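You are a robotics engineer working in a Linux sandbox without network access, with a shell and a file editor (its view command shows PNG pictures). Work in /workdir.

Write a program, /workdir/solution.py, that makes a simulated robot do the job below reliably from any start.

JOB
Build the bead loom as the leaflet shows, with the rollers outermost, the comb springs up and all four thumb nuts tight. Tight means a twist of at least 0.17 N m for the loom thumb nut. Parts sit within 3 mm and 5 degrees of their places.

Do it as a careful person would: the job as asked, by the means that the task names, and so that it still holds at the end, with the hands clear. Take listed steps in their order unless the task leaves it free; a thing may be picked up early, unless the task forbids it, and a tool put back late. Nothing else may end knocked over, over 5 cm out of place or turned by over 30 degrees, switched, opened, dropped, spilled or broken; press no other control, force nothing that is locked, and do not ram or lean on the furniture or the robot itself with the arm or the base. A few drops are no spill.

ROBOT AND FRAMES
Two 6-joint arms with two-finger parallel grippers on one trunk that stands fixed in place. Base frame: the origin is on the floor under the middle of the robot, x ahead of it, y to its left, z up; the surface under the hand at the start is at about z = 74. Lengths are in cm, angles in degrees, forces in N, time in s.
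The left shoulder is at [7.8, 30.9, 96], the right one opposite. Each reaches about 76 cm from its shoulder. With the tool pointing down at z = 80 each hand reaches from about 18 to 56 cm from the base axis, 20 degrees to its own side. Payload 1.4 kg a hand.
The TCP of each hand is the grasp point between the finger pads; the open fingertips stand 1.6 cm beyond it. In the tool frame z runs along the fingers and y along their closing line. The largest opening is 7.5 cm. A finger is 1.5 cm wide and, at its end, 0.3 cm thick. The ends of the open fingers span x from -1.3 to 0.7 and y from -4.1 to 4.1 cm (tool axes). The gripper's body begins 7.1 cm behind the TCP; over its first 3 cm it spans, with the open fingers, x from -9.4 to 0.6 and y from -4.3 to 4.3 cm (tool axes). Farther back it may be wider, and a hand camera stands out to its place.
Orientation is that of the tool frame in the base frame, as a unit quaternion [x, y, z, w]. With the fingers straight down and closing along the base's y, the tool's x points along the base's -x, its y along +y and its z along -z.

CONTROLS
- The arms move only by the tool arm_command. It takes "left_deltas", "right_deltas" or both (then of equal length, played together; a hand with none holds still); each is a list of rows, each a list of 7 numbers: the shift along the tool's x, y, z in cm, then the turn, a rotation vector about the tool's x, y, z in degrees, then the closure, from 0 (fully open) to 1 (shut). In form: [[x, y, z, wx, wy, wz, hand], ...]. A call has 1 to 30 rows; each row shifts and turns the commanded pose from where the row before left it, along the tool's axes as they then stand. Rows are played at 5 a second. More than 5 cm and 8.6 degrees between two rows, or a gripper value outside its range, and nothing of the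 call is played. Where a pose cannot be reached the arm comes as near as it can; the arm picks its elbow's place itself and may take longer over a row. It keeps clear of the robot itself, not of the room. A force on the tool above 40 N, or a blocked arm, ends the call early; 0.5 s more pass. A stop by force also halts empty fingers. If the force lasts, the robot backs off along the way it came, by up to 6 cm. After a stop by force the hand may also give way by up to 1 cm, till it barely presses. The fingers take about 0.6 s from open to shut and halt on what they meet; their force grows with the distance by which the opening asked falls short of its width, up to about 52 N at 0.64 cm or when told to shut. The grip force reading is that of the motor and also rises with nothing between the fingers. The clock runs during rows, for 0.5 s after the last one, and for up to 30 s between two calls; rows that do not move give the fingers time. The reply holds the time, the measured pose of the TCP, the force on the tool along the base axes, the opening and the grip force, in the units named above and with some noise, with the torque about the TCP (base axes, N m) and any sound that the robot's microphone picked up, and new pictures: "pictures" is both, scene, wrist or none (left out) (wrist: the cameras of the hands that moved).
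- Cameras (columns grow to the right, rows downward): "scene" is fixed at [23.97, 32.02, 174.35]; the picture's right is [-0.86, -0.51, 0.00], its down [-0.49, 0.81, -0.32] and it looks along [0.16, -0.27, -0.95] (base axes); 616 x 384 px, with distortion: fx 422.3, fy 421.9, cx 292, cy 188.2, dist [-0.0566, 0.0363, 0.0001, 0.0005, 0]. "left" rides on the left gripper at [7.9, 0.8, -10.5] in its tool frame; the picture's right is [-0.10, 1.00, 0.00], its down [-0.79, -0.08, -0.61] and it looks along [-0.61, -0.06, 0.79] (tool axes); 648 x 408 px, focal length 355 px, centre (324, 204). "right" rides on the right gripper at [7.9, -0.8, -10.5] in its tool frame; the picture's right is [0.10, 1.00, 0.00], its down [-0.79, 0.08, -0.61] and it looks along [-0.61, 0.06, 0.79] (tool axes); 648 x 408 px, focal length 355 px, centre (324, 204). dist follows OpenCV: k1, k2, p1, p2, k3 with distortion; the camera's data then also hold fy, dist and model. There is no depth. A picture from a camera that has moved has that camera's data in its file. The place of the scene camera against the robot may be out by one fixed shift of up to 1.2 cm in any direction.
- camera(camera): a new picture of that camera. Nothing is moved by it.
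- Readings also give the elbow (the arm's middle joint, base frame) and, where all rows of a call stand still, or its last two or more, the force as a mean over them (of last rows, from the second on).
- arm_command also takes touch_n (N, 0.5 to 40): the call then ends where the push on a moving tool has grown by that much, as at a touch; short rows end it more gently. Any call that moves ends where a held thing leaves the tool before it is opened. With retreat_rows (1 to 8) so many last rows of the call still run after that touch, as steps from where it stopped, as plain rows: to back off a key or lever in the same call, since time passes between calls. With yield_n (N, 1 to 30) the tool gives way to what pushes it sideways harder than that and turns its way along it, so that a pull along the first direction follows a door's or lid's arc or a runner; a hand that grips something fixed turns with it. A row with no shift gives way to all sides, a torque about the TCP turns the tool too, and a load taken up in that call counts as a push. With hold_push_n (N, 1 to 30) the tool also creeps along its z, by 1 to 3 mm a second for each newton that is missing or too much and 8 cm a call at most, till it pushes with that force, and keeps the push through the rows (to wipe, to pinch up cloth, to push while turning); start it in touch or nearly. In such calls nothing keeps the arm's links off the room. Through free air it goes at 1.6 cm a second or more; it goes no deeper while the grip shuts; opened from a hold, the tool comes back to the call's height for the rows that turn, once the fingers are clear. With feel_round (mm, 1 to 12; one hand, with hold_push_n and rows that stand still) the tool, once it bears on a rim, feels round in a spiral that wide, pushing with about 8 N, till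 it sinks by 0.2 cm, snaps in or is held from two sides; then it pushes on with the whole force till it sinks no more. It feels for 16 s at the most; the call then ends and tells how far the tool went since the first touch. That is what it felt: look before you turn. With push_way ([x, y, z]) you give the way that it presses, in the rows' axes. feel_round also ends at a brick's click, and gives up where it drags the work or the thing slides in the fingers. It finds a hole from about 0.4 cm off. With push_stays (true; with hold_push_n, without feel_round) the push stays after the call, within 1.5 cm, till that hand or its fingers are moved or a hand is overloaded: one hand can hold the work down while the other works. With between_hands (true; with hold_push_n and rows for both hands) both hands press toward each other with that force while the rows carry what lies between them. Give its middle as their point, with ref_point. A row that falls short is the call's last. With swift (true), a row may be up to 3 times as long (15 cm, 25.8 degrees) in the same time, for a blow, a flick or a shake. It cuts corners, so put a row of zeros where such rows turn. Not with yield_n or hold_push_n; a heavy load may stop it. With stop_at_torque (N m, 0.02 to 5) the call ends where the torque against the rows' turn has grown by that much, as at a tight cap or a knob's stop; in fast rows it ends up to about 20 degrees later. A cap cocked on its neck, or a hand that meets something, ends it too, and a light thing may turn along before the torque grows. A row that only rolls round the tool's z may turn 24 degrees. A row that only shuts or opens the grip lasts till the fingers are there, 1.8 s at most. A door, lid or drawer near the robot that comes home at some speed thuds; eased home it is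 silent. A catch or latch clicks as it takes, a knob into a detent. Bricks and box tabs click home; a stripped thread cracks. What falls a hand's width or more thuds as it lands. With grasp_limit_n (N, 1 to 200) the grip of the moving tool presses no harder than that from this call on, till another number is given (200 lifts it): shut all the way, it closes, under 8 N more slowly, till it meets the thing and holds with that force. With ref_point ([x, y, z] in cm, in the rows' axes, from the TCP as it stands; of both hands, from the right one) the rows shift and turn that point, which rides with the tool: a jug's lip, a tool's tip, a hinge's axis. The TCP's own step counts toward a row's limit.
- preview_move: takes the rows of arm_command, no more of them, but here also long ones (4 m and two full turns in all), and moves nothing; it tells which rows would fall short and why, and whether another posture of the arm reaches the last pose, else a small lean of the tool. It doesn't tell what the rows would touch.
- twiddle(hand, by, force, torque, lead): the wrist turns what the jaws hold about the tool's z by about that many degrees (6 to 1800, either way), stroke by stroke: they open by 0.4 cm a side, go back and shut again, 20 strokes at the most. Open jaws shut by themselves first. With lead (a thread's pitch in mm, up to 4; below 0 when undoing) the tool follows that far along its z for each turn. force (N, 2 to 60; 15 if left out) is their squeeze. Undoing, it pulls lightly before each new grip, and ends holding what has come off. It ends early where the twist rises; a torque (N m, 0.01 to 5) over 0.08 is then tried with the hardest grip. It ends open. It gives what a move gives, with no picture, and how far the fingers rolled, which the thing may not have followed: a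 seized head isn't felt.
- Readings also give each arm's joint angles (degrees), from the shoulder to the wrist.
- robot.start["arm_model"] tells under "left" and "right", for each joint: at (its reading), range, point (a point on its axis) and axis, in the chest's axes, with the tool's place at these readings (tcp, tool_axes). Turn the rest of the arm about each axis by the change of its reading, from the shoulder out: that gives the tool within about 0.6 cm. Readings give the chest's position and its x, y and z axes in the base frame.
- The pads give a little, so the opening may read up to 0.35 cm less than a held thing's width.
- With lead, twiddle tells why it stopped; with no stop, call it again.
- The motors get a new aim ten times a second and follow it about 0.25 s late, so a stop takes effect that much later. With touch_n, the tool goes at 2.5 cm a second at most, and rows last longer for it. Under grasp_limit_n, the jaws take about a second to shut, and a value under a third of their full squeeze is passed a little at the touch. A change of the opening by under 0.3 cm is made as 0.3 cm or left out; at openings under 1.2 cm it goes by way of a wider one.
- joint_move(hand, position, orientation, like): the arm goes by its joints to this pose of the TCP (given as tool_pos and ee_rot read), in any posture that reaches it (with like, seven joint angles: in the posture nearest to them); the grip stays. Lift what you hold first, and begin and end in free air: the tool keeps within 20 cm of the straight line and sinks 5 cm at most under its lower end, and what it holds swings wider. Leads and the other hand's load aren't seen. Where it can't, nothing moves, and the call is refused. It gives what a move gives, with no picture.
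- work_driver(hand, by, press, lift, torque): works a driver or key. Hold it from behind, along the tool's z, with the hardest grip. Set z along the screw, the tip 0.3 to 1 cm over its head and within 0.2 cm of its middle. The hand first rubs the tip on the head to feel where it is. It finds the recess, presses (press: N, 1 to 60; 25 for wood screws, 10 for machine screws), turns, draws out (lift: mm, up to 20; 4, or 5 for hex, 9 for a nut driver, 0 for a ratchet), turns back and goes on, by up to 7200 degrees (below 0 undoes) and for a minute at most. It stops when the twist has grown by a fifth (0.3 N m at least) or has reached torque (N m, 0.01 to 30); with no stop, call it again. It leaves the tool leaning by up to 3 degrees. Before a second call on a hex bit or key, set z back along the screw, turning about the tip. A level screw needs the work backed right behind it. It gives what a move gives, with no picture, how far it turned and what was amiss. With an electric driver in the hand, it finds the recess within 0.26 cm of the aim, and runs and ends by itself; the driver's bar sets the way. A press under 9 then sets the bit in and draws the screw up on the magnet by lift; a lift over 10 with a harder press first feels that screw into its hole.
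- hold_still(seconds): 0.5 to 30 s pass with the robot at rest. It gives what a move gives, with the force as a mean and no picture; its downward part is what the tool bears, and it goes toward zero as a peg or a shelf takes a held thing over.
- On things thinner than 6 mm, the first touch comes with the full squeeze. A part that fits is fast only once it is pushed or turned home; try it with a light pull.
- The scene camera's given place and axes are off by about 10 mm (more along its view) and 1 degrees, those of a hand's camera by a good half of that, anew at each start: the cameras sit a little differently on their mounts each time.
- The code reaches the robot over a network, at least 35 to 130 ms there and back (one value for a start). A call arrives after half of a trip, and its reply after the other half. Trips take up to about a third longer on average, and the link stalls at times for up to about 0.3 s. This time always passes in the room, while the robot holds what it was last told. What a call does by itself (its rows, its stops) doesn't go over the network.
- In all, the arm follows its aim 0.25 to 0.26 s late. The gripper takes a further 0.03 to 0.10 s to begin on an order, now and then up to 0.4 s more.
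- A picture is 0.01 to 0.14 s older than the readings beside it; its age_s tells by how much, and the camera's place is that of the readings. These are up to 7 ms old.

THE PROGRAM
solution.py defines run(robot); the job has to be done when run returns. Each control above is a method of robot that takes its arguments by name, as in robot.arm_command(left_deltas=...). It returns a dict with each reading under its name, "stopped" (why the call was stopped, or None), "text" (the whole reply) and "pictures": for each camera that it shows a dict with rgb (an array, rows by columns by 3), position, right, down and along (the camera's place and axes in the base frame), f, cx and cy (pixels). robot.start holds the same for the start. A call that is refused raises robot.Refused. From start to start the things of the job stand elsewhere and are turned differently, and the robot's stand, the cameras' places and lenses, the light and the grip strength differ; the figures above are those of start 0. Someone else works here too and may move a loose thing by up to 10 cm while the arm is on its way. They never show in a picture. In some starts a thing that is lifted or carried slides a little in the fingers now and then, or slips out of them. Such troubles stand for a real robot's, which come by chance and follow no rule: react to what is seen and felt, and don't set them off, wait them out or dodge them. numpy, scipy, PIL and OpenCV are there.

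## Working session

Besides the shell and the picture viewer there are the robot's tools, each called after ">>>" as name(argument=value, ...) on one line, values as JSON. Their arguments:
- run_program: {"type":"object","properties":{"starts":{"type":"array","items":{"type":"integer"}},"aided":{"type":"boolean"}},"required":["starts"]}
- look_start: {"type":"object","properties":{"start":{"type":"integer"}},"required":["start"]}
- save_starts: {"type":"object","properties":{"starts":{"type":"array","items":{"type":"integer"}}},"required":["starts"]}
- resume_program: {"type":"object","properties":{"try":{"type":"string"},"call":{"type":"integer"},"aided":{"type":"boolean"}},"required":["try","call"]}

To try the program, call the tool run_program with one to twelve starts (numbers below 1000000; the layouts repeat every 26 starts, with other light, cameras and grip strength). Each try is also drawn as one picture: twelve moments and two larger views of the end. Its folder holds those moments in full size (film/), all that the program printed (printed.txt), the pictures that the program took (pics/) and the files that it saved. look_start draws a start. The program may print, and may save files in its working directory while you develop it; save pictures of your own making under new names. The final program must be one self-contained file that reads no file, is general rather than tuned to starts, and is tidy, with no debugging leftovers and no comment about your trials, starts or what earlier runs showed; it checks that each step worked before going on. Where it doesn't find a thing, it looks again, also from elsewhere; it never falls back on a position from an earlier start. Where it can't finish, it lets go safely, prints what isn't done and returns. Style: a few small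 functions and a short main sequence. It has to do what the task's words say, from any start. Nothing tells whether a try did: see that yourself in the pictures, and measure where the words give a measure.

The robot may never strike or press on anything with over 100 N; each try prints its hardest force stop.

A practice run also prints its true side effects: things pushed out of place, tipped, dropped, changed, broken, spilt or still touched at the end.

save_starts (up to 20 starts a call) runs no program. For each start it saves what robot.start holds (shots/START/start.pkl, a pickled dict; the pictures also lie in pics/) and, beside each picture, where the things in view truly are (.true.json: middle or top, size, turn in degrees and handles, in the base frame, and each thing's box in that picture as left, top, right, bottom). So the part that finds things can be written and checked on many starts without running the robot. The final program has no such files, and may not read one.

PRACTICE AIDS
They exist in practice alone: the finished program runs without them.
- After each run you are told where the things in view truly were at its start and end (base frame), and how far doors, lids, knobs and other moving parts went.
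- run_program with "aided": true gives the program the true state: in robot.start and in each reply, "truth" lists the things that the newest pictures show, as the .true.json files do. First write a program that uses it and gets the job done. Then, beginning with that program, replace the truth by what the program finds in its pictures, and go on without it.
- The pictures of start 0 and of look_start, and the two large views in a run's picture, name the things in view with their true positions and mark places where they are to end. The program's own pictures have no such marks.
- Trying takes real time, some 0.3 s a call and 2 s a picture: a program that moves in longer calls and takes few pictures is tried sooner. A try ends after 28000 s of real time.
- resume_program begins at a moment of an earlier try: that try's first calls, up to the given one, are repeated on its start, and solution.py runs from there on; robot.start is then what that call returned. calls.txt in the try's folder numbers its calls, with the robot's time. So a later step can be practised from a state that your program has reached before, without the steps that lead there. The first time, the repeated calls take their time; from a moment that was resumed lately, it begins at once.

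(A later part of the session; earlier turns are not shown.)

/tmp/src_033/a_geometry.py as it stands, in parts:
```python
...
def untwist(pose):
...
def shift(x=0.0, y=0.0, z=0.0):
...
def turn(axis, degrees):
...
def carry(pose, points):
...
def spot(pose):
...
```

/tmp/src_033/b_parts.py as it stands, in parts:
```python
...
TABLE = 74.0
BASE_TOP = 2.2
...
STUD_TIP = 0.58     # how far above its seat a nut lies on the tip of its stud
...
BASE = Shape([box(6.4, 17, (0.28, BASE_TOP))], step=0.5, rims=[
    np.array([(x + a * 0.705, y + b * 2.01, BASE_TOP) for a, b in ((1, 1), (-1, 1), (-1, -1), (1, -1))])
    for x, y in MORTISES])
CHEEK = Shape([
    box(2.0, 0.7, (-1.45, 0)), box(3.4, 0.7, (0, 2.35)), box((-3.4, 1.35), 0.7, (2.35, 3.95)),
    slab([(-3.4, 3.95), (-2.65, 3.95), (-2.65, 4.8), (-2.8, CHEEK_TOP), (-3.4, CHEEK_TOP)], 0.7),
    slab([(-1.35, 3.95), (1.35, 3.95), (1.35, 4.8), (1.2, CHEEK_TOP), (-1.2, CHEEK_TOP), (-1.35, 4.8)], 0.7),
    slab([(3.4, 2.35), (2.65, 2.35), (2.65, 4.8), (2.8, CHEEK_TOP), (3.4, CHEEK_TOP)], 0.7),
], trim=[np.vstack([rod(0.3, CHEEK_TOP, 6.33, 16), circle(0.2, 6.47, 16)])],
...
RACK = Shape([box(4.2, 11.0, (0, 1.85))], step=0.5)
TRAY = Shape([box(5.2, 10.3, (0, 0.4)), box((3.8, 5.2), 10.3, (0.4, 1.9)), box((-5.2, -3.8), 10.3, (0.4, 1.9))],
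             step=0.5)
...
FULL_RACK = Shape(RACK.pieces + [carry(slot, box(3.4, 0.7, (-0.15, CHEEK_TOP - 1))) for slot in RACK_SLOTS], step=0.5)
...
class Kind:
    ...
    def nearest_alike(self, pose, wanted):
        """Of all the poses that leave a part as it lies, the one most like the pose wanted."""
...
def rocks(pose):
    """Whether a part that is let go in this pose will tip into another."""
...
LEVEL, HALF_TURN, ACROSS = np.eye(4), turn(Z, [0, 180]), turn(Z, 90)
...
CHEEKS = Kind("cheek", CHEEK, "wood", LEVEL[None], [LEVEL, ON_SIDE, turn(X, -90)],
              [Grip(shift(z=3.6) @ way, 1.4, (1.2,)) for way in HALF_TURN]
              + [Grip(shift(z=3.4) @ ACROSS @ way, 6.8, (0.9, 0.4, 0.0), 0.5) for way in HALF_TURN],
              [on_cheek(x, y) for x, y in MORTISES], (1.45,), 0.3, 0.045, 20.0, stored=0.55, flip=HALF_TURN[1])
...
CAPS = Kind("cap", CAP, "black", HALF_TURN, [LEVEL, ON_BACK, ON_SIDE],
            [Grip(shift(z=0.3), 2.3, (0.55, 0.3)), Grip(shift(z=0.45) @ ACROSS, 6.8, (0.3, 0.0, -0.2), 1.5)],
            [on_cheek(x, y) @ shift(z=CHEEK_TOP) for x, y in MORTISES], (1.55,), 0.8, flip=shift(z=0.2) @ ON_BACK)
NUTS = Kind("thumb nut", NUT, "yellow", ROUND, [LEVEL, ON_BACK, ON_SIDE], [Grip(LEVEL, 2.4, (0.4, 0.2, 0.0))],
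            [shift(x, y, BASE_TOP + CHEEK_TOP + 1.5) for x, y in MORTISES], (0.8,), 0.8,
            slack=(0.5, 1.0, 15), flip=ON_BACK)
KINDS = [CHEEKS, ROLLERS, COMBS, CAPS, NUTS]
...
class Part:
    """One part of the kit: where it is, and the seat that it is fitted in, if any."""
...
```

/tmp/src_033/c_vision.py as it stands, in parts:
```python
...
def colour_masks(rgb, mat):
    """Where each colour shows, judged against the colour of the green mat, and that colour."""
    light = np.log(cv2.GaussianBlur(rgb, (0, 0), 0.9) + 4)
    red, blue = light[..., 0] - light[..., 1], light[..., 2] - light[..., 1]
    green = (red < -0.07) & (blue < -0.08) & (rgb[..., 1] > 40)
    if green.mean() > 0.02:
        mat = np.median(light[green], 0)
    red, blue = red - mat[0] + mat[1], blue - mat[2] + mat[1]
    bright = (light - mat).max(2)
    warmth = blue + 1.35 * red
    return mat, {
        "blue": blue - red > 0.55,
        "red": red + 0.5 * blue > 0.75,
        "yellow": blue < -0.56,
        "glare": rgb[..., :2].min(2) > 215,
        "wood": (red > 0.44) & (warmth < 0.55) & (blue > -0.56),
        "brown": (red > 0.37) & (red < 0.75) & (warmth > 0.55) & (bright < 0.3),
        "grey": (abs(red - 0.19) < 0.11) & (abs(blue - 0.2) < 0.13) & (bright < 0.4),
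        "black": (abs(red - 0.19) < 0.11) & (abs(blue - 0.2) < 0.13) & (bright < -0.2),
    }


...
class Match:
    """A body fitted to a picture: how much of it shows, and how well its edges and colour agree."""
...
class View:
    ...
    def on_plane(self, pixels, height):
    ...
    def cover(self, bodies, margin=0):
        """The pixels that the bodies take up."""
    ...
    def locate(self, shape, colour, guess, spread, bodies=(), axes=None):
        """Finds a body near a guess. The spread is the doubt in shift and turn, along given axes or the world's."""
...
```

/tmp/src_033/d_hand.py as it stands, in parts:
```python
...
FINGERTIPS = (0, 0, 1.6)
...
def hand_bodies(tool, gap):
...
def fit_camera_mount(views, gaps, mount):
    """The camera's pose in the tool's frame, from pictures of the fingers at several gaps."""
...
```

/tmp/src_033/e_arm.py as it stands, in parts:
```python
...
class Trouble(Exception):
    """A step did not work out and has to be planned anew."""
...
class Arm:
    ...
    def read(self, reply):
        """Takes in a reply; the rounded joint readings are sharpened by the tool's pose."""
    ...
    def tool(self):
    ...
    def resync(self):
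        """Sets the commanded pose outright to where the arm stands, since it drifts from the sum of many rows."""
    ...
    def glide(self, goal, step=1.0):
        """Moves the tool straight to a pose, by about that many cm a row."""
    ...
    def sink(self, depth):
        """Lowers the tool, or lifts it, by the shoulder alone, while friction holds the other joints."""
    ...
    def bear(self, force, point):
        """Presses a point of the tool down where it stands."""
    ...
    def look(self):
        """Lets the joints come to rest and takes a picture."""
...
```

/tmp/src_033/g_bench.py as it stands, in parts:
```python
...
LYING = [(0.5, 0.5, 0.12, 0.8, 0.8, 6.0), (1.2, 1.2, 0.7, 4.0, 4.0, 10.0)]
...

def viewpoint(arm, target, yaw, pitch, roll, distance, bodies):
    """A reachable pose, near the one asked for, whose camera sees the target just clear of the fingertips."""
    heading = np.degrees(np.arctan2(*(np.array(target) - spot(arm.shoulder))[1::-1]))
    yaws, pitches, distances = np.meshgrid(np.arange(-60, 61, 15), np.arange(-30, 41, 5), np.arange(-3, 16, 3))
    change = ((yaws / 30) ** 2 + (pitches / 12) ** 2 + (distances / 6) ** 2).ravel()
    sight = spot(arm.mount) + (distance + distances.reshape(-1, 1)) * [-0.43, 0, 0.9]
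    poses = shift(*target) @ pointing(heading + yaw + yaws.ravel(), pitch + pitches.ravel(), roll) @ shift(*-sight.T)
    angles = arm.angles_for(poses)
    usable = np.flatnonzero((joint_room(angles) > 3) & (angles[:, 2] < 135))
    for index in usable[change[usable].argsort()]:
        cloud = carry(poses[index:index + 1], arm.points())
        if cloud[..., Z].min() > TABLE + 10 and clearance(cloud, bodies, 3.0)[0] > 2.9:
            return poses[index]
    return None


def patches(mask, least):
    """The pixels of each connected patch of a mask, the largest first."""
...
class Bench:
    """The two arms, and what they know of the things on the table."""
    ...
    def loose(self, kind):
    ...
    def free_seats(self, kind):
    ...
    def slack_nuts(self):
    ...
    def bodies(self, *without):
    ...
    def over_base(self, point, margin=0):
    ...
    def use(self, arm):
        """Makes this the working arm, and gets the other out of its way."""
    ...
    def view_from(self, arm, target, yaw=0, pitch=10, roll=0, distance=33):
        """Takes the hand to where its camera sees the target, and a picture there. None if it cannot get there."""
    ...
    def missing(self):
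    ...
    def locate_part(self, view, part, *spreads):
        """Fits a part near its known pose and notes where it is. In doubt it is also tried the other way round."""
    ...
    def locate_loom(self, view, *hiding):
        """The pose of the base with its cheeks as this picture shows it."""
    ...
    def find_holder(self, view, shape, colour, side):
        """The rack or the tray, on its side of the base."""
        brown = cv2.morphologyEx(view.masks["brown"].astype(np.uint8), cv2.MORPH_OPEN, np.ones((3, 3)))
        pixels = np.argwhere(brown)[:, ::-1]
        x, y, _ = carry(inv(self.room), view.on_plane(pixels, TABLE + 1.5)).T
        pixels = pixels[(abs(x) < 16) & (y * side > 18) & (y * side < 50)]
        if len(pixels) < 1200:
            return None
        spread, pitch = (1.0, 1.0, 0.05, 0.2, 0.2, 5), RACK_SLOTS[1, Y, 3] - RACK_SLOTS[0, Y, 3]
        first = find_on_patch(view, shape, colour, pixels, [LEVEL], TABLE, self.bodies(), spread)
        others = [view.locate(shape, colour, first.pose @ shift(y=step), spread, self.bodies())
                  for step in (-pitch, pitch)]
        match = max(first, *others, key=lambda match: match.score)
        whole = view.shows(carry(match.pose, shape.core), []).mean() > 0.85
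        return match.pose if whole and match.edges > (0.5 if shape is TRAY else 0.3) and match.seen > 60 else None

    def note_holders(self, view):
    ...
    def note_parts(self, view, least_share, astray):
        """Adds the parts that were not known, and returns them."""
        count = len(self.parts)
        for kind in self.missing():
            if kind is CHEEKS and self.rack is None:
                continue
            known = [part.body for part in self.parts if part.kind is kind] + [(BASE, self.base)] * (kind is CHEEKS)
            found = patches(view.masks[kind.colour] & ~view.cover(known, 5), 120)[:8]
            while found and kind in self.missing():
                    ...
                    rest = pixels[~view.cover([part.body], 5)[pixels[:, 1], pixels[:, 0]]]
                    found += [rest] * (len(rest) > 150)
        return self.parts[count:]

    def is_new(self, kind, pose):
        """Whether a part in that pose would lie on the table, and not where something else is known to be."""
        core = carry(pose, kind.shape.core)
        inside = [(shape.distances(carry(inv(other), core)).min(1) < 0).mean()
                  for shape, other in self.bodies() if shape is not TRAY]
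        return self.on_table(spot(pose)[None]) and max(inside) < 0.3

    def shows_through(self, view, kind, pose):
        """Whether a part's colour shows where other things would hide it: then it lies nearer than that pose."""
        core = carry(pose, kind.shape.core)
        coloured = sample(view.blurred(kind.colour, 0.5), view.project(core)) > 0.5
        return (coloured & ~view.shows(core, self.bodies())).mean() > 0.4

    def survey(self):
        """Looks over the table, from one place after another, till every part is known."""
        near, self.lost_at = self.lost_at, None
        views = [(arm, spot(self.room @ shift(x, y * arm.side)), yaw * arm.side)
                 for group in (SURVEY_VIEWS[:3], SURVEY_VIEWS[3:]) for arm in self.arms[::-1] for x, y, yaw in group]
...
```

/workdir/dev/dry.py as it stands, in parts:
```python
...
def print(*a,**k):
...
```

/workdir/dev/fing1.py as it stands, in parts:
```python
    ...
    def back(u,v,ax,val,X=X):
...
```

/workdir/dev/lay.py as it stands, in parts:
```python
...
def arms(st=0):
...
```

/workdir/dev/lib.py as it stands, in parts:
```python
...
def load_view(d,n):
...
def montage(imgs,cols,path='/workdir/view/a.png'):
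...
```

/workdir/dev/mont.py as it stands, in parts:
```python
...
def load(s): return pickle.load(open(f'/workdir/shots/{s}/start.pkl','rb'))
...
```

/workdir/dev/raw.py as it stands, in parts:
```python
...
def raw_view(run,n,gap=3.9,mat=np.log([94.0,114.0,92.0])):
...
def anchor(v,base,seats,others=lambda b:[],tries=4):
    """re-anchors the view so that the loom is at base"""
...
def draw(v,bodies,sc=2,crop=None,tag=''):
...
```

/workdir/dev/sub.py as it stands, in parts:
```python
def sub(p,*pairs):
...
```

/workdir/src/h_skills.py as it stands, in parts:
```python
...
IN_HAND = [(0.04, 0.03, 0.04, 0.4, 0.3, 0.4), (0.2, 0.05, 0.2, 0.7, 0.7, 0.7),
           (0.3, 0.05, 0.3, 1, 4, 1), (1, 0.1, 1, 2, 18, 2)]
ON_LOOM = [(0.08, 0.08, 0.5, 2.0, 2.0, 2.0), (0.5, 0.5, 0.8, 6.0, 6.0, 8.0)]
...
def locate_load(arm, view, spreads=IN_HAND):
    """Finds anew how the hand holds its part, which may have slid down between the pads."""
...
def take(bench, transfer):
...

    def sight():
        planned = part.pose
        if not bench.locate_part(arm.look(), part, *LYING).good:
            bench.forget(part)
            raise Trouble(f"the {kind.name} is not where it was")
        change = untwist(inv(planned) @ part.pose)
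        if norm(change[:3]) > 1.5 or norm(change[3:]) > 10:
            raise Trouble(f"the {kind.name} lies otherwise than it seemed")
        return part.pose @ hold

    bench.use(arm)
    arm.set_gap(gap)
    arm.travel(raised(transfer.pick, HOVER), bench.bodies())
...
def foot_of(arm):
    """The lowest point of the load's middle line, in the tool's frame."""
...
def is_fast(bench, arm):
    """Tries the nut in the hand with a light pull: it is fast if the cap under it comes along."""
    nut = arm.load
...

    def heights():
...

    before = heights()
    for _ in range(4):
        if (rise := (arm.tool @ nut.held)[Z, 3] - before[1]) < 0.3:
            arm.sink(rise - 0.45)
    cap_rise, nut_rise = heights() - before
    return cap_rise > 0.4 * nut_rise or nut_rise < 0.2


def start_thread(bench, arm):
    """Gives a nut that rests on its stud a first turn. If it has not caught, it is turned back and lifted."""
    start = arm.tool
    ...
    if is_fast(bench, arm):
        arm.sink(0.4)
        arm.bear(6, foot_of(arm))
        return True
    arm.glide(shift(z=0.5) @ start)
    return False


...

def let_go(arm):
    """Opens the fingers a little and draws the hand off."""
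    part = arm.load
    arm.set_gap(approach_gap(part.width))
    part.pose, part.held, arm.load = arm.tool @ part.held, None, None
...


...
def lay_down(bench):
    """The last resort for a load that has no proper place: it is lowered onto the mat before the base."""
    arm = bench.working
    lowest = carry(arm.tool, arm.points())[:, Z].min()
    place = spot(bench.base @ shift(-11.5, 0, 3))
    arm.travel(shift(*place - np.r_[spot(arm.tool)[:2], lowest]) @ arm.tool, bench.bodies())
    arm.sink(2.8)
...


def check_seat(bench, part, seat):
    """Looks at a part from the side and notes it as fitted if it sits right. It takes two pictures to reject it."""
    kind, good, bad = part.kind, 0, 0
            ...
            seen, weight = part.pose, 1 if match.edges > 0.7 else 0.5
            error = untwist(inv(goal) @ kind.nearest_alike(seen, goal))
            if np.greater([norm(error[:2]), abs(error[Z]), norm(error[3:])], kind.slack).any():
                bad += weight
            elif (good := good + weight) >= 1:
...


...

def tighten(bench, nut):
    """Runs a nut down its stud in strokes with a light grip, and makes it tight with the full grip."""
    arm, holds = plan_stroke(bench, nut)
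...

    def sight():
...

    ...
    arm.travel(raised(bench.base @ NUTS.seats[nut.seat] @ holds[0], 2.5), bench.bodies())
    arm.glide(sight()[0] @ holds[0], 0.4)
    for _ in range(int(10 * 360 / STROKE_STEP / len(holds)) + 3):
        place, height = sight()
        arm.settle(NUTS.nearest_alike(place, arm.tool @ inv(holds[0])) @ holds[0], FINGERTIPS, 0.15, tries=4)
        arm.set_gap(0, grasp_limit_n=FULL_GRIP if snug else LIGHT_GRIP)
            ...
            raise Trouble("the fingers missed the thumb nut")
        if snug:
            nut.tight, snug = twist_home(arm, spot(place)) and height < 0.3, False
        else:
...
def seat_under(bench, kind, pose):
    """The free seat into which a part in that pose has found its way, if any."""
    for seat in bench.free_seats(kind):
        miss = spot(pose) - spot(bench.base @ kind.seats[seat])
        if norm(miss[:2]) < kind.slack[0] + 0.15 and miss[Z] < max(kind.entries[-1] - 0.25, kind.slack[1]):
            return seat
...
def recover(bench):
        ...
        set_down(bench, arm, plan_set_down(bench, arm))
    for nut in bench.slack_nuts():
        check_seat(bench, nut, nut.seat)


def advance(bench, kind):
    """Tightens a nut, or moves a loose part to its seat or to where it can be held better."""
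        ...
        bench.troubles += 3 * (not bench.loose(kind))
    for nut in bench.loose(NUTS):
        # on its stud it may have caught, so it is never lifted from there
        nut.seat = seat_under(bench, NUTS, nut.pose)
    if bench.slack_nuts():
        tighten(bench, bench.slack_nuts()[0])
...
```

```bash
cd /workdir; sleep 20; cat /tmp/s0.txt; pgrep -f t_slide; cat > /tmp/a116b.py <<'EOF'
exec(open('/workdir/dev/raw.py').read())
import types
a,b=raw_view('033_start116',7,7.5),raw_view('033_start116',9,2.6)
nom=inv(a.tool)@a.eye; share,mount=fit_camera_mount([a,b],[7.5,2.6],nom); print(share)
def rv(n,gap):
    v=raw_view('033_start116',n,gap); v.tool=v.eye@inv(mount); v.hand=hand_bodies(v.tool,gap); return v
v=rv(295,1.3); best=Match(LEVEL)
for way in HALF_TURN:
  for ang in range(-30,31,8):
    held=inv(shift(z=3.6)@way@turn(Y,180+ang)@shift(z=1.2-1.6))
    m=v.locate(CHEEK,'wood',v.tool@held,(.3,.05,.3,1,4,1),axes=v.tool)
    if m.score>best.score: best=m
held=inv(v.tool)@best.pose; print(295,'e%.2f'%best.edges)
for n in (298,301,310,312):
    v=rv(n,1.3)
    for k in range(3):
        arm=types.SimpleNamespace(tool=v.tool,gap=1.3,load=Part(CHEEKS,LEVEL,held=held,width=1.3)); locate_load(arm,v)
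        print(n,untwist(arm.load.held@inv(held)),'e%.2f'%v.locate(CHEEK,'wood',arm.load.pose,IN_HAND[0],axes=v.tool).edges)
EOF
python3 /tmp/a116b.py
```

```text
[('cheek', np.float64(4.49)), ('roller', np.float64(5.33)), ('comb bar', np.float64(5.26)), ('cap', np.float64(3.66)), ('thumb nut', np.float64(1.34))]
80 low cases
start100 140 CAP e0.57 [0.83 0.54 1.07]
start101 87 CHEEK e0.72 [0.73 1.64 1.41]
_start76 78 CHEEK e0.66 [0.5  1.12 1.41]
_start92 31 CHEEK e0.68 [0.23 0.29 1.43]
_start99 44 CHEEK e0.72 [0.65 1.43 1.2 ]
_start99 47 CHEEK e0.70 [0.63 1.36 1.13]
_start99 57 CHEEK e0.71 [0.3  0.67 1.13]
_start99 72 CHEEK e0.71 [0.6  1.27 0.94]
0.8744186046511628
295 e0.76
298 [  0.93  -0.02   1.58   0.09 -11.48   0.39] e0.75
298 [ 0.43 -0.    2.2  -0.07 -3.12  0.1 ] e0.74
298 [ 0.61 -0.01  1.95 -0.06 -2.21  0.09] e0.73
301 [ 0.39  0.    2.28  0.01 -2.76  0.08] e0.81
301 [ 0.39  0.    2.28  0.01 -2.75  0.08] e0.81
301 [ 0.39  0.    2.28  0.01 -2.77  0.08] e0.81
310 [ 0.39 -0.01  2.29 -0.18 -2.22 -0.64] e0.81
310 [ 0.39 -0.01  2.29 -0.18 -2.23 -0.64] e0.83
310 [ 0.39 -0.01  2.29 -0.18 -2.24 -0.64] e0.82
312 [ 0.6   0.01  1.98  0.24 -1.84 -0.27] e0.76
312 [ 0.6   0.    1.98  0.22 -1.83 -0.24] e0.77
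312 [ 0.6   0.01  1.98  0.23 -1.86 -0.26] e0.77
```

```bash
cd /workdir; cat > /tmp/cmp.py <<'EOF'
exec(open('/workdir/dev/raw.py').read())
import types
CASES=pickle.load(open('/tmp/cases.pkl','rb')); K={'CHEEK':CHEEKS,'CAP':CAPS}; ims=[]
for s,n in (('100',140),('101',87),('76',78),('99',44)):
    d,n,name,guess,pose,e,c=[c for c in CASES if c[0].endswith('start'+s) and c[1]==n][0]
    v=load_view(d,n); a=types.SimpleNamespace(tool=v.tool,gap=9,load=Part(K[name],pose,width=1,held=inv(v.tool)@guess)); locate_load(a,v)
    for p in (pose,a.load.pose):
        m=v.locate(K[name].shape,K[name].colour,p,(.01,.01,.01,.1,.1,.1),axes=v.tool); print(s,n,'e%.2f cl%.2f sc%.2f'%(m.edges,m.closeness,m.score),untwist(inv(v.tool)@p@inv(guess)@v.tool))
        ims.append(draw(v,[(K[name].shape,p)],3,(270,30,390,290),'%s %d'%(s,n)))
montage(ims,4)
EOF
python3 /tmp/cmp.py
```

```text
100 140 e0.52 cl0.43 sc0.29 [-0.52  0.06  0.51  1.82  3.18 -2.52]
100 140 e0.64 cl0.49 sc0.32 [-0.04  0.05 -0.15  2.23  3.51 -2.72]
101 87 e0.73 cl0.64 sc0.58 [-0.42  0.02  0.47  0.01 -1.64  0.06]
101 87 e0.72 cl0.64 sc0.58 [-0.42  0.02  0.47  0.01 -1.63  0.05]
76 78 e0.67 cl0.60 sc0.51 [-0.28 -0.09  0.32  0.08 -1.   -0.47]
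76 78 e0.61 cl0.57 sc0.49 [ 0.   -0.    0.   -0.   -0.02  0.05]
99 44 e0.71 cl0.61 sc0.56 [-0.36  0.02  0.42 -0.01 -1.42  0.28]
99 44 e0.65 cl0.57 sc0.52 [-0.   -0.   -0.   -0.01 -0.02 -0.01]
```

View /workdir/view/a.png

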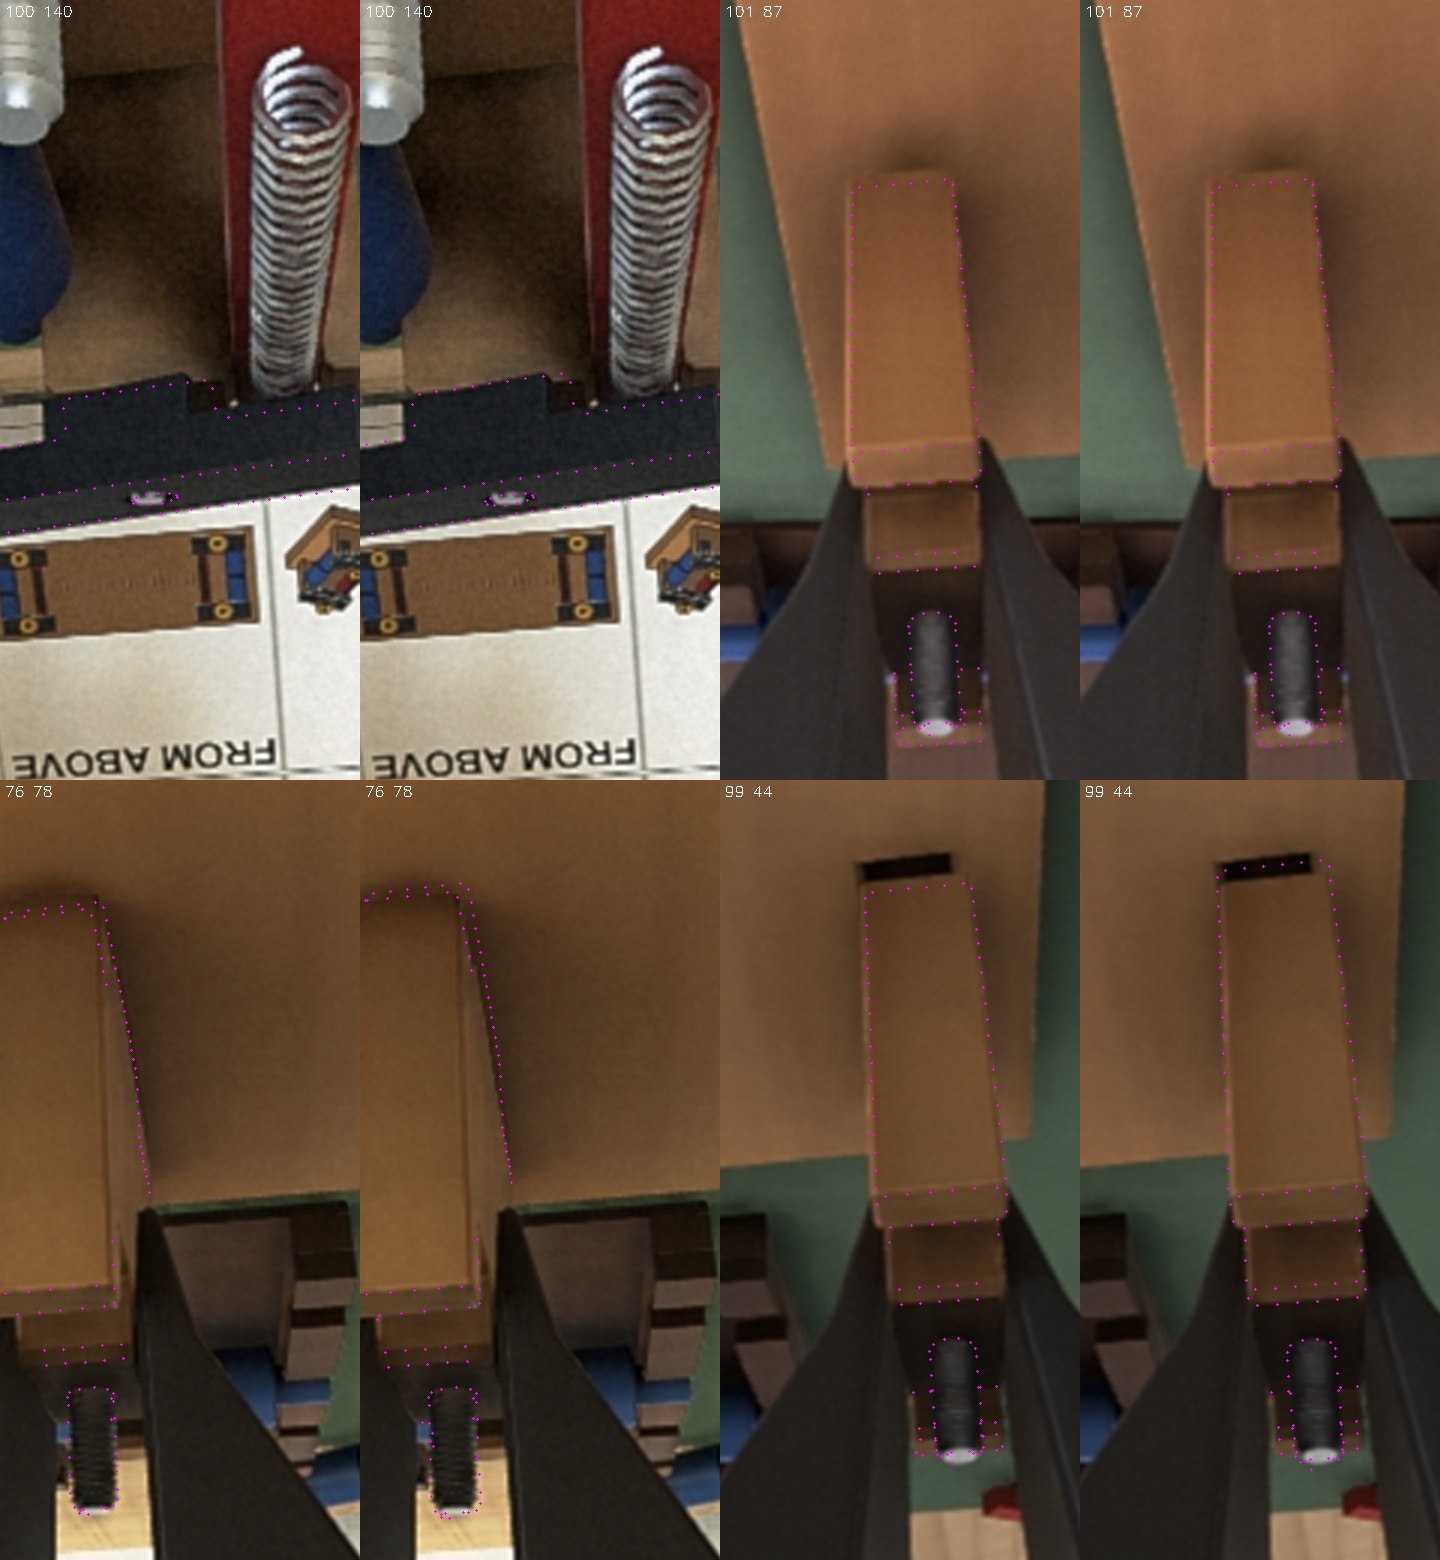

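```bash
cd /workdir; cat > /tmp/fix2.py <<'EOF'
exec(open('/workdir/dev/sub.py').read())
sub('src/b_parts.py',('slack=(0.5, 1.0, 15)','slack=(0.9, 2.0, 17)'))
sub('src/c_vision.py',
('''        "black": (abs(red - 0.19) < 0.11)''','''        "metal": (abs(red - 0.19) < 0.14) & (abs(blue - 0.2) < 0.16) & (bright > -0.2),
        "black": (abs(red - 0.19) < 0.11)'''))
sub('src/g_bench.py',
('''        return match.pose if whole and match.edges > (0.5 if shape is TRAY else 0.3) and match.seen > 60 else None
''','''        return match.pose if whole and match.edges > (0.3 if shape is FULL_RACK else 0.5) and match.seen > 60 else None

    def check_holder(self, point):
        """Looks again at the rack or the tray, whichever is on the side of that point: it may have been moved."""
        arm = self.arms[int(carry(inv(self.room), point)[0, Y] < 0)]
        name, shape = ("rack", RACK) if arm.side > 0 else ("tray", TRAY)
        known, found = getattr(self, name), None
        for x, y, yaw in HOLDER_VIEWS:
            if view := self.view_from(arm, spot(self.room @ shift(x, y * arm.side)), yaw * arm.side, 10, 0, 38):
                setattr(self, name, None)
                found = self.find_holder(view, shape, "brown", arm.side)
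                setattr(self, name, known if found is None else found)
            if found is not None:
                return
'''),
('''

def viewpoint(''','''
HOLDER_VIEWS = [(0, 31, 0), (6, 34, -25), (-2, 36, 30)]


def viewpoint('''),
('''                    found += [rest] * (len(rest) > 150)
        return self.parts[count:]
''','''                    found += [rest] * (len(rest) > 150)
        if astray and CHEEKS in self.missing():
            self.note_cheek_on_base(view)
        return self.parts[count:]

    def note_cheek_on_base(self, view):
        """A stray cheek on the base has the colour of all around it, and is found by its stud."""
        known = view.cover([*view.hand, *(part.body for part in self.parts)], 2)
        matches = []
        for pixels in patches(view.masks["metal"] & view.cover([(BASE, self.base)], 6) & ~known, 25)[:3]:
            for rest, yaw in itertools.product(CHEEKS.rests, range(0, 360, 15)):
                pose = shift(z=TABLE + BASE_TOP) @ turn(Z, yaw) @ rest
                stud = carry(pose, CHEEK.trim[0].centre)[0]
                pose = shift(*view.on_plane(pixels.mean(0)[None], stud[Z])[0] - stud) @ pose
                if self.over_base(carry(pose, CHEEK.centre)) and self.is_new(CHEEKS, pose):
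                    matches.append(view.locate(CHEEK, "wood", pose, (0.3, 0.3, 0.15, 0.8, 0.8, 6), self.bodies()))
        best = max(matches, key=lambda match: match.score, default=Match(LEVEL))
        if best.good and best.seen > 50:
            self.parts.append(Part(CHEEKS, best.pose, proof=0.0))
'''))
sub('src/h_skills.py',
('''    """Tries the nut in the hand with a light pull: it is fast if the cap under it comes along."""''',
 '''    """Tries the nut in the hand with a light pull: it is fast unless it rises well clear and leaves the cap behind."""'''),
('''    for _ in range(4):
        if (rise := (arm.tool @ nut.held)[Z, 3] - before[1]) < 0.3:
            arm.sink(rise - 0.45)
    cap_rise, nut_rise = heights() - before
    return cap_rise > 0.4 * nut_rise or nut_rise < 0.2
''','''    for lift in (0.3, 0.65):
        for _ in range(4):
            if (rise := (arm.tool @ nut.held)[Z, 3] - before[1]) < lift:
                arm.sink(rise - lift - 0.15)
        cap_rise, nut_rise = heights() - before
        if cap_rise > 0.4 * nut_rise or nut_rise < 0.7 * lift:
            return True
    return False
'''),
('''If it has not caught, it is turned back and lifted."""''','''If it has not caught, it is lifted and turned back."""'''),
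('''        arm.sink(0.4)
        arm.bear(6, foot_of(arm))
        return True
    arm.glide(shift(z=0.5) @ start)
''','''        arm.sink(max((arm.tool - start)[Z, 3] + 0.1, 0.4))
        arm.bear(6, foot_of(arm))
        return True
    arm.glide(shift(z=0.7) @ start)
'''),
('''    let_go(arm)
    if rocks(pose):
''','''    let_go(arm)
    part.pose = shift(z=(pose - part.pose)[Z, 3]) @ part.pose
    if rocks(pose):
'''),
('''def check_seat(bench, part, seat):
''','''def sits_right(kind, pose, goal):
    error = untwist(inv(goal) @ kind.nearest_alike(pose, goal))
    return np.less([norm(error[:2]), abs(error[Z]), norm(error[3:])], kind.slack).all()


def check_seat(bench, part, seat):
'''),
('''            error = untwist(inv(goal) @ kind.nearest_alike(seen, goal))
            if np.greater([norm(error[:2]), abs(error[Z]), norm(error[3:])], kind.slack).any():
''','''            if not sits_right(kind, seen, goal):
'''),
('''    def sight():
        view = arm.look()
        seat = bench.locate_loom(view) @ NUTS.seats[nut.seat]
        nut.pose = seat @ shift(z=np.clip(nut.pose[Z, 3] - seat[Z, 3], 0, STUD_TIP))
        if not bench.locate_part(view, nut, ON_LOOM[0]).good:
            raise Trouble("the thumb nut does not show on its stud")
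        height = np.clip(nut.pose[Z, 3] - seat[Z, 3], 0, STUD_TIP)
        return seat @ shift(z=height), height

    bench.use(arm)
''','''    bench.use(arm)
'''),
('''    arm.glide(sight()[0] @ holds[0], 0.4)
''','''    arm.glide(sight_nut(bench, arm, nut)[0] @ holds[0], 0.4)
'''),
('''        place, height = sight()
''','''        place, height = sight_nut(bench, arm, nut)
'''),
('''        if snug:
            nut.tight, snug''','''        if height > 0.3 + STUD_TIP * (not snug):
            place = press_home(arm, place)
        if snug:
            nut.tight, snug'''),
('''def tighten(bench, nut):
''','''def sight_nut(bench, arm, nut):
    """Finds a nut on its stud in a new picture. Returns where to take it, and its height above its seat."""
    view = arm.look()
    seat = bench.locate_loom(view) @ NUTS.seats[nut.seat]
    for spread in ON_LOOM:
        nut.pose = seat @ shift(z=np.clip(nut.pose[Z, 3] - seat[Z, 3], 0, STUD_TIP))
        if bench.locate_part(view, nut, spread).good and sits_right(NUTS, nut.pose, seat):
            offset = spot(inv(seat) @ nut.pose)
            in_line = spread is ON_LOOM[0] and offset[Z] < STUD_TIP + 0.3
            return seat @ (shift(z=np.clip(offset[Z], 0, STUD_TIP)) if in_line else shift(*offset)), offset[Z]
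    raise Trouble("the thumb nut does not show on its stud")


def press_home(arm, place):
    """Bears down on a nut whose cheek has come up in its mortise. Returns where the nut then is."""
    held = inv(arm.tool) @ place
    for force in (8, 14, 20, 3):
        arm.bear(force, FINGERTIPS)
    return shift(*spot(arm.tool @ held - place)) @ place


def tighten(bench, nut):
'''),
('''    """The free seat into which a part in that pose has found its way, if any."""''','''    """The free seat into which a held part in that pose has found its way, if any."""'''),
('''        if norm(miss[:2]) < kind.slack[0] + 0.15 and miss[Z] < max(kind.entries[-1] - 0.25, kind.slack[1]):''',
 '''        if norm(miss[:2]) < 0.6 and miss[Z] < max(kind.entries[-1] - 0.25, kind.drop + 0.2):'''),
('''    arm = bench.working
    part = arm.load
    arm.resync()
''','''    arm = bench.working
    part, where = arm.load, spot(arm.tool)
    arm.resync()
'''),
('''    for nut in bench.slack_nuts():
        check_seat(bench, nut, nut.seat)
''','''    for nut in bench.slack_nuts():
        check_seat(bench, nut, nut.seat)
    if part is None and where[Z] < TABLE + 5 and not bench.over_base(where):
        bench.check_holder(where)
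'''),
('''    for nut in bench.loose(NUTS):
        # on its stud it may have caught, so it is never lifted from there
        nut.seat = seat_under(bench, NUTS, nut.pose)
''','''    for nut, seat in itertools.product(bench.loose(NUTS), bench.free_seats(NUTS)):
        if sits_right(NUTS, nut.pose, bench.base @ NUTS.seats[seat]):
            nut.seat = seat     # on its stud it may have caught, so it is never lifted from there
'''))
EOF
python3 /tmp/fix2.py; python3 dev/build.py; awk 'length>120 {print FILENAME": "FNR": "length}' src/*.py
cat > /tmp/t_stud.py <<'EOF'
exec(open('/workdir/dev/raw.py').read())
base=shift(43.8,3.5,74); seats=(1,3,0); g=shift(43.5,8.0,76.2+1.45)@turn(Z,59)
ims=[]
for n in map(int,sys.argv[1:]):
    v=raw_view('033_start116',n,7.5); m=anchor(v,base,seats)
    b=Bench.__new__(Bench); b.base=b.room=base; b.rack=b.tray=None; b.parts=[Part(CHEEKS,base@CHEEKS.seats[s],s) for s in seats]
    t=time.time(); b.note_cheek_on_base(v)
    if len(b.parts)>3:
        mm=v.locate(CHEEK,'wood',b.parts[3].pose,LYING[0],b.bodies(b.parts[3]))
    print(n,'loom e%.2f'%m.edges,'t%.0f'%(time.time()-t),len(b.parts)>3 and (untwist(inv(g)@b.parts[3].pose),round(mm.edges,2),mm.seen),flush=True)
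    v.rgb=v.rgb.copy(); v.rgb[v.masks['metal']&v.cover([(BASE,base)],6)]=(0,255,255); ims.append(draw(v,[p.body for p in b.parts[3:]],1,None,n))
montage(ims,2,'/workdir/view/%s.png'%('a' if sys.argv[1]=='333' else 'b'))
EOF
export OMP_NUM_THREADS=1 OPENBLAS_NUM_THREADS=1; (python3 /tmp/t_stud.py 348 350 359 361 378 380 > /tmp/s0.txt 2>&1 &); timeout 500 python3 /tmp/t_stud.py 333 335 337 340 343 353; sleep 10; cat /tmp/s0.txt
```

```text
333 loom e0.94 t9 (array([-0.1 ,  0.02,  0.02,  0.1 ,  0.04,  0.22]), np.float64(0.75), np.int64(151))
335 loom e0.90 t10 (array([-0.09, -0.02,  0.  ,  0.14,  0.11,  0.29]), np.float64(0.86), np.int64(162))
337 loom e0.91 t9 (array([-0.17,  0.04,  0.13,  0.13, -0.04,  0.07]), np.float64(0.87), np.int64(169))
340 loom e0.89 t13 (array([-0.05, -0.  , -0.01,  0.1 , -0.09,  0.5 ]), np.float64(0.75), np.int64(149))
343 loom e0.79 t5 False
353 loom e0.93 t11 (array([-0.16, -0.03,  0.03,  0.15,  0.  ,  0.6 ]), np.float64(0.97), np.int64(121))
348 loom e0.94 t0 False
350 loom e0.86 t8 (array([ 0.01,  0.13,  0.06,  0.02, -0.09,  0.72]), np.float64(0.81), np.int64(89))
359 loom e0.90 t14 (array([-0.08, -0.02, -0.03,  0.13, -0.02,  0.25]), np.float64(0.74), np.int64(141))
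361 loom e0.86 t13 (array([-0.06, -0.01,  0.  ,  0.11, -0.05,  0.46]), np.float64(0.79), np.int64(140))
378 loom e0.98 t0 False
380 loom e0.94 t0 False
```

View /workdir/view/a.png

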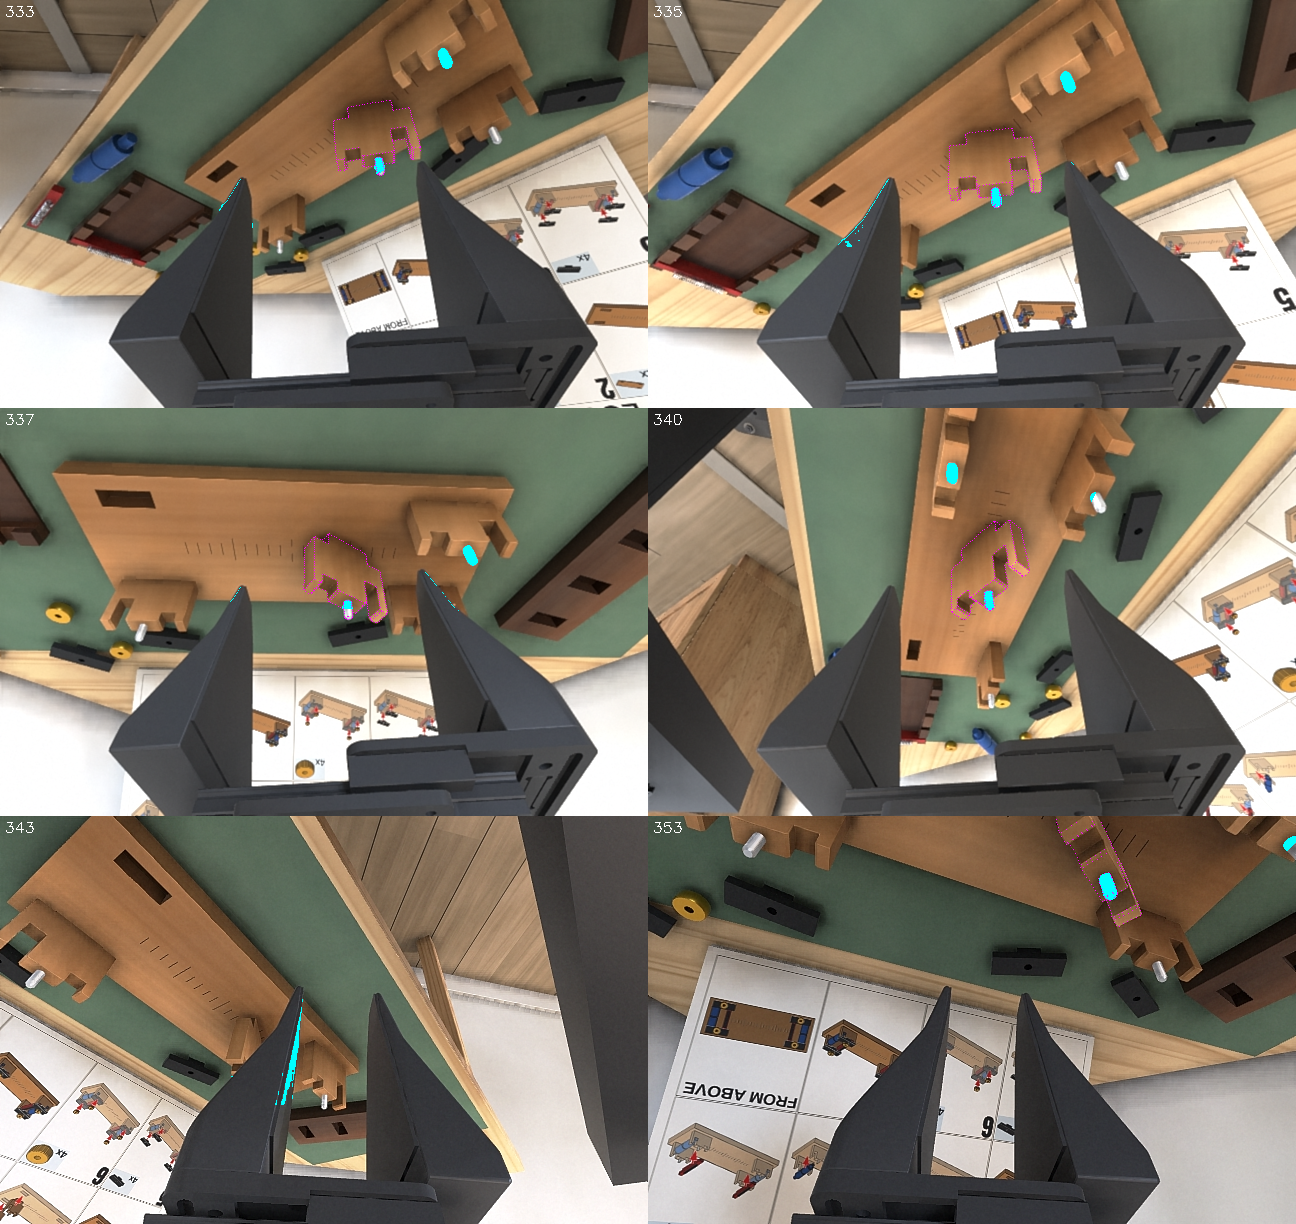

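```bash
cd /workdir && ls && wc -l src/*.py solution.py && python3 dev/build.py && python3 -m py_compile solution.py && echo ok && (timeout 500 python3 dev/dry.py 0 2>&1 | tail -30)
```

```text
dev
pics
runs
shots
solution.py
src
start0
view
   165 src/a_geometry.py
   136 src/b_parts.py
   252 src/c_vision.py
    90 src/d_hand.py
   371 src/e_arm.py
   238 src/f_plan.py
   398 src/g_bench.py
   429 src/h_skills.py
  2079 solution.py
  4158 total
ok
0 | l1(0.0) l3(0.0) E l0(5.9) E l2(1.8) | l1(3.1) r0(0.1) | r0(0.7) COMr(2.6) l1(0.0) | CAPl(9.1) l1(0.0) E r0(5.3) skew20 l3(5.9) r2(3.6) | (3 known) THUr(2.9) l1(0.4) <l 8/210> r0(2.1) <r 24/135> r2(0.2) <r 4/210> 22s 408
```

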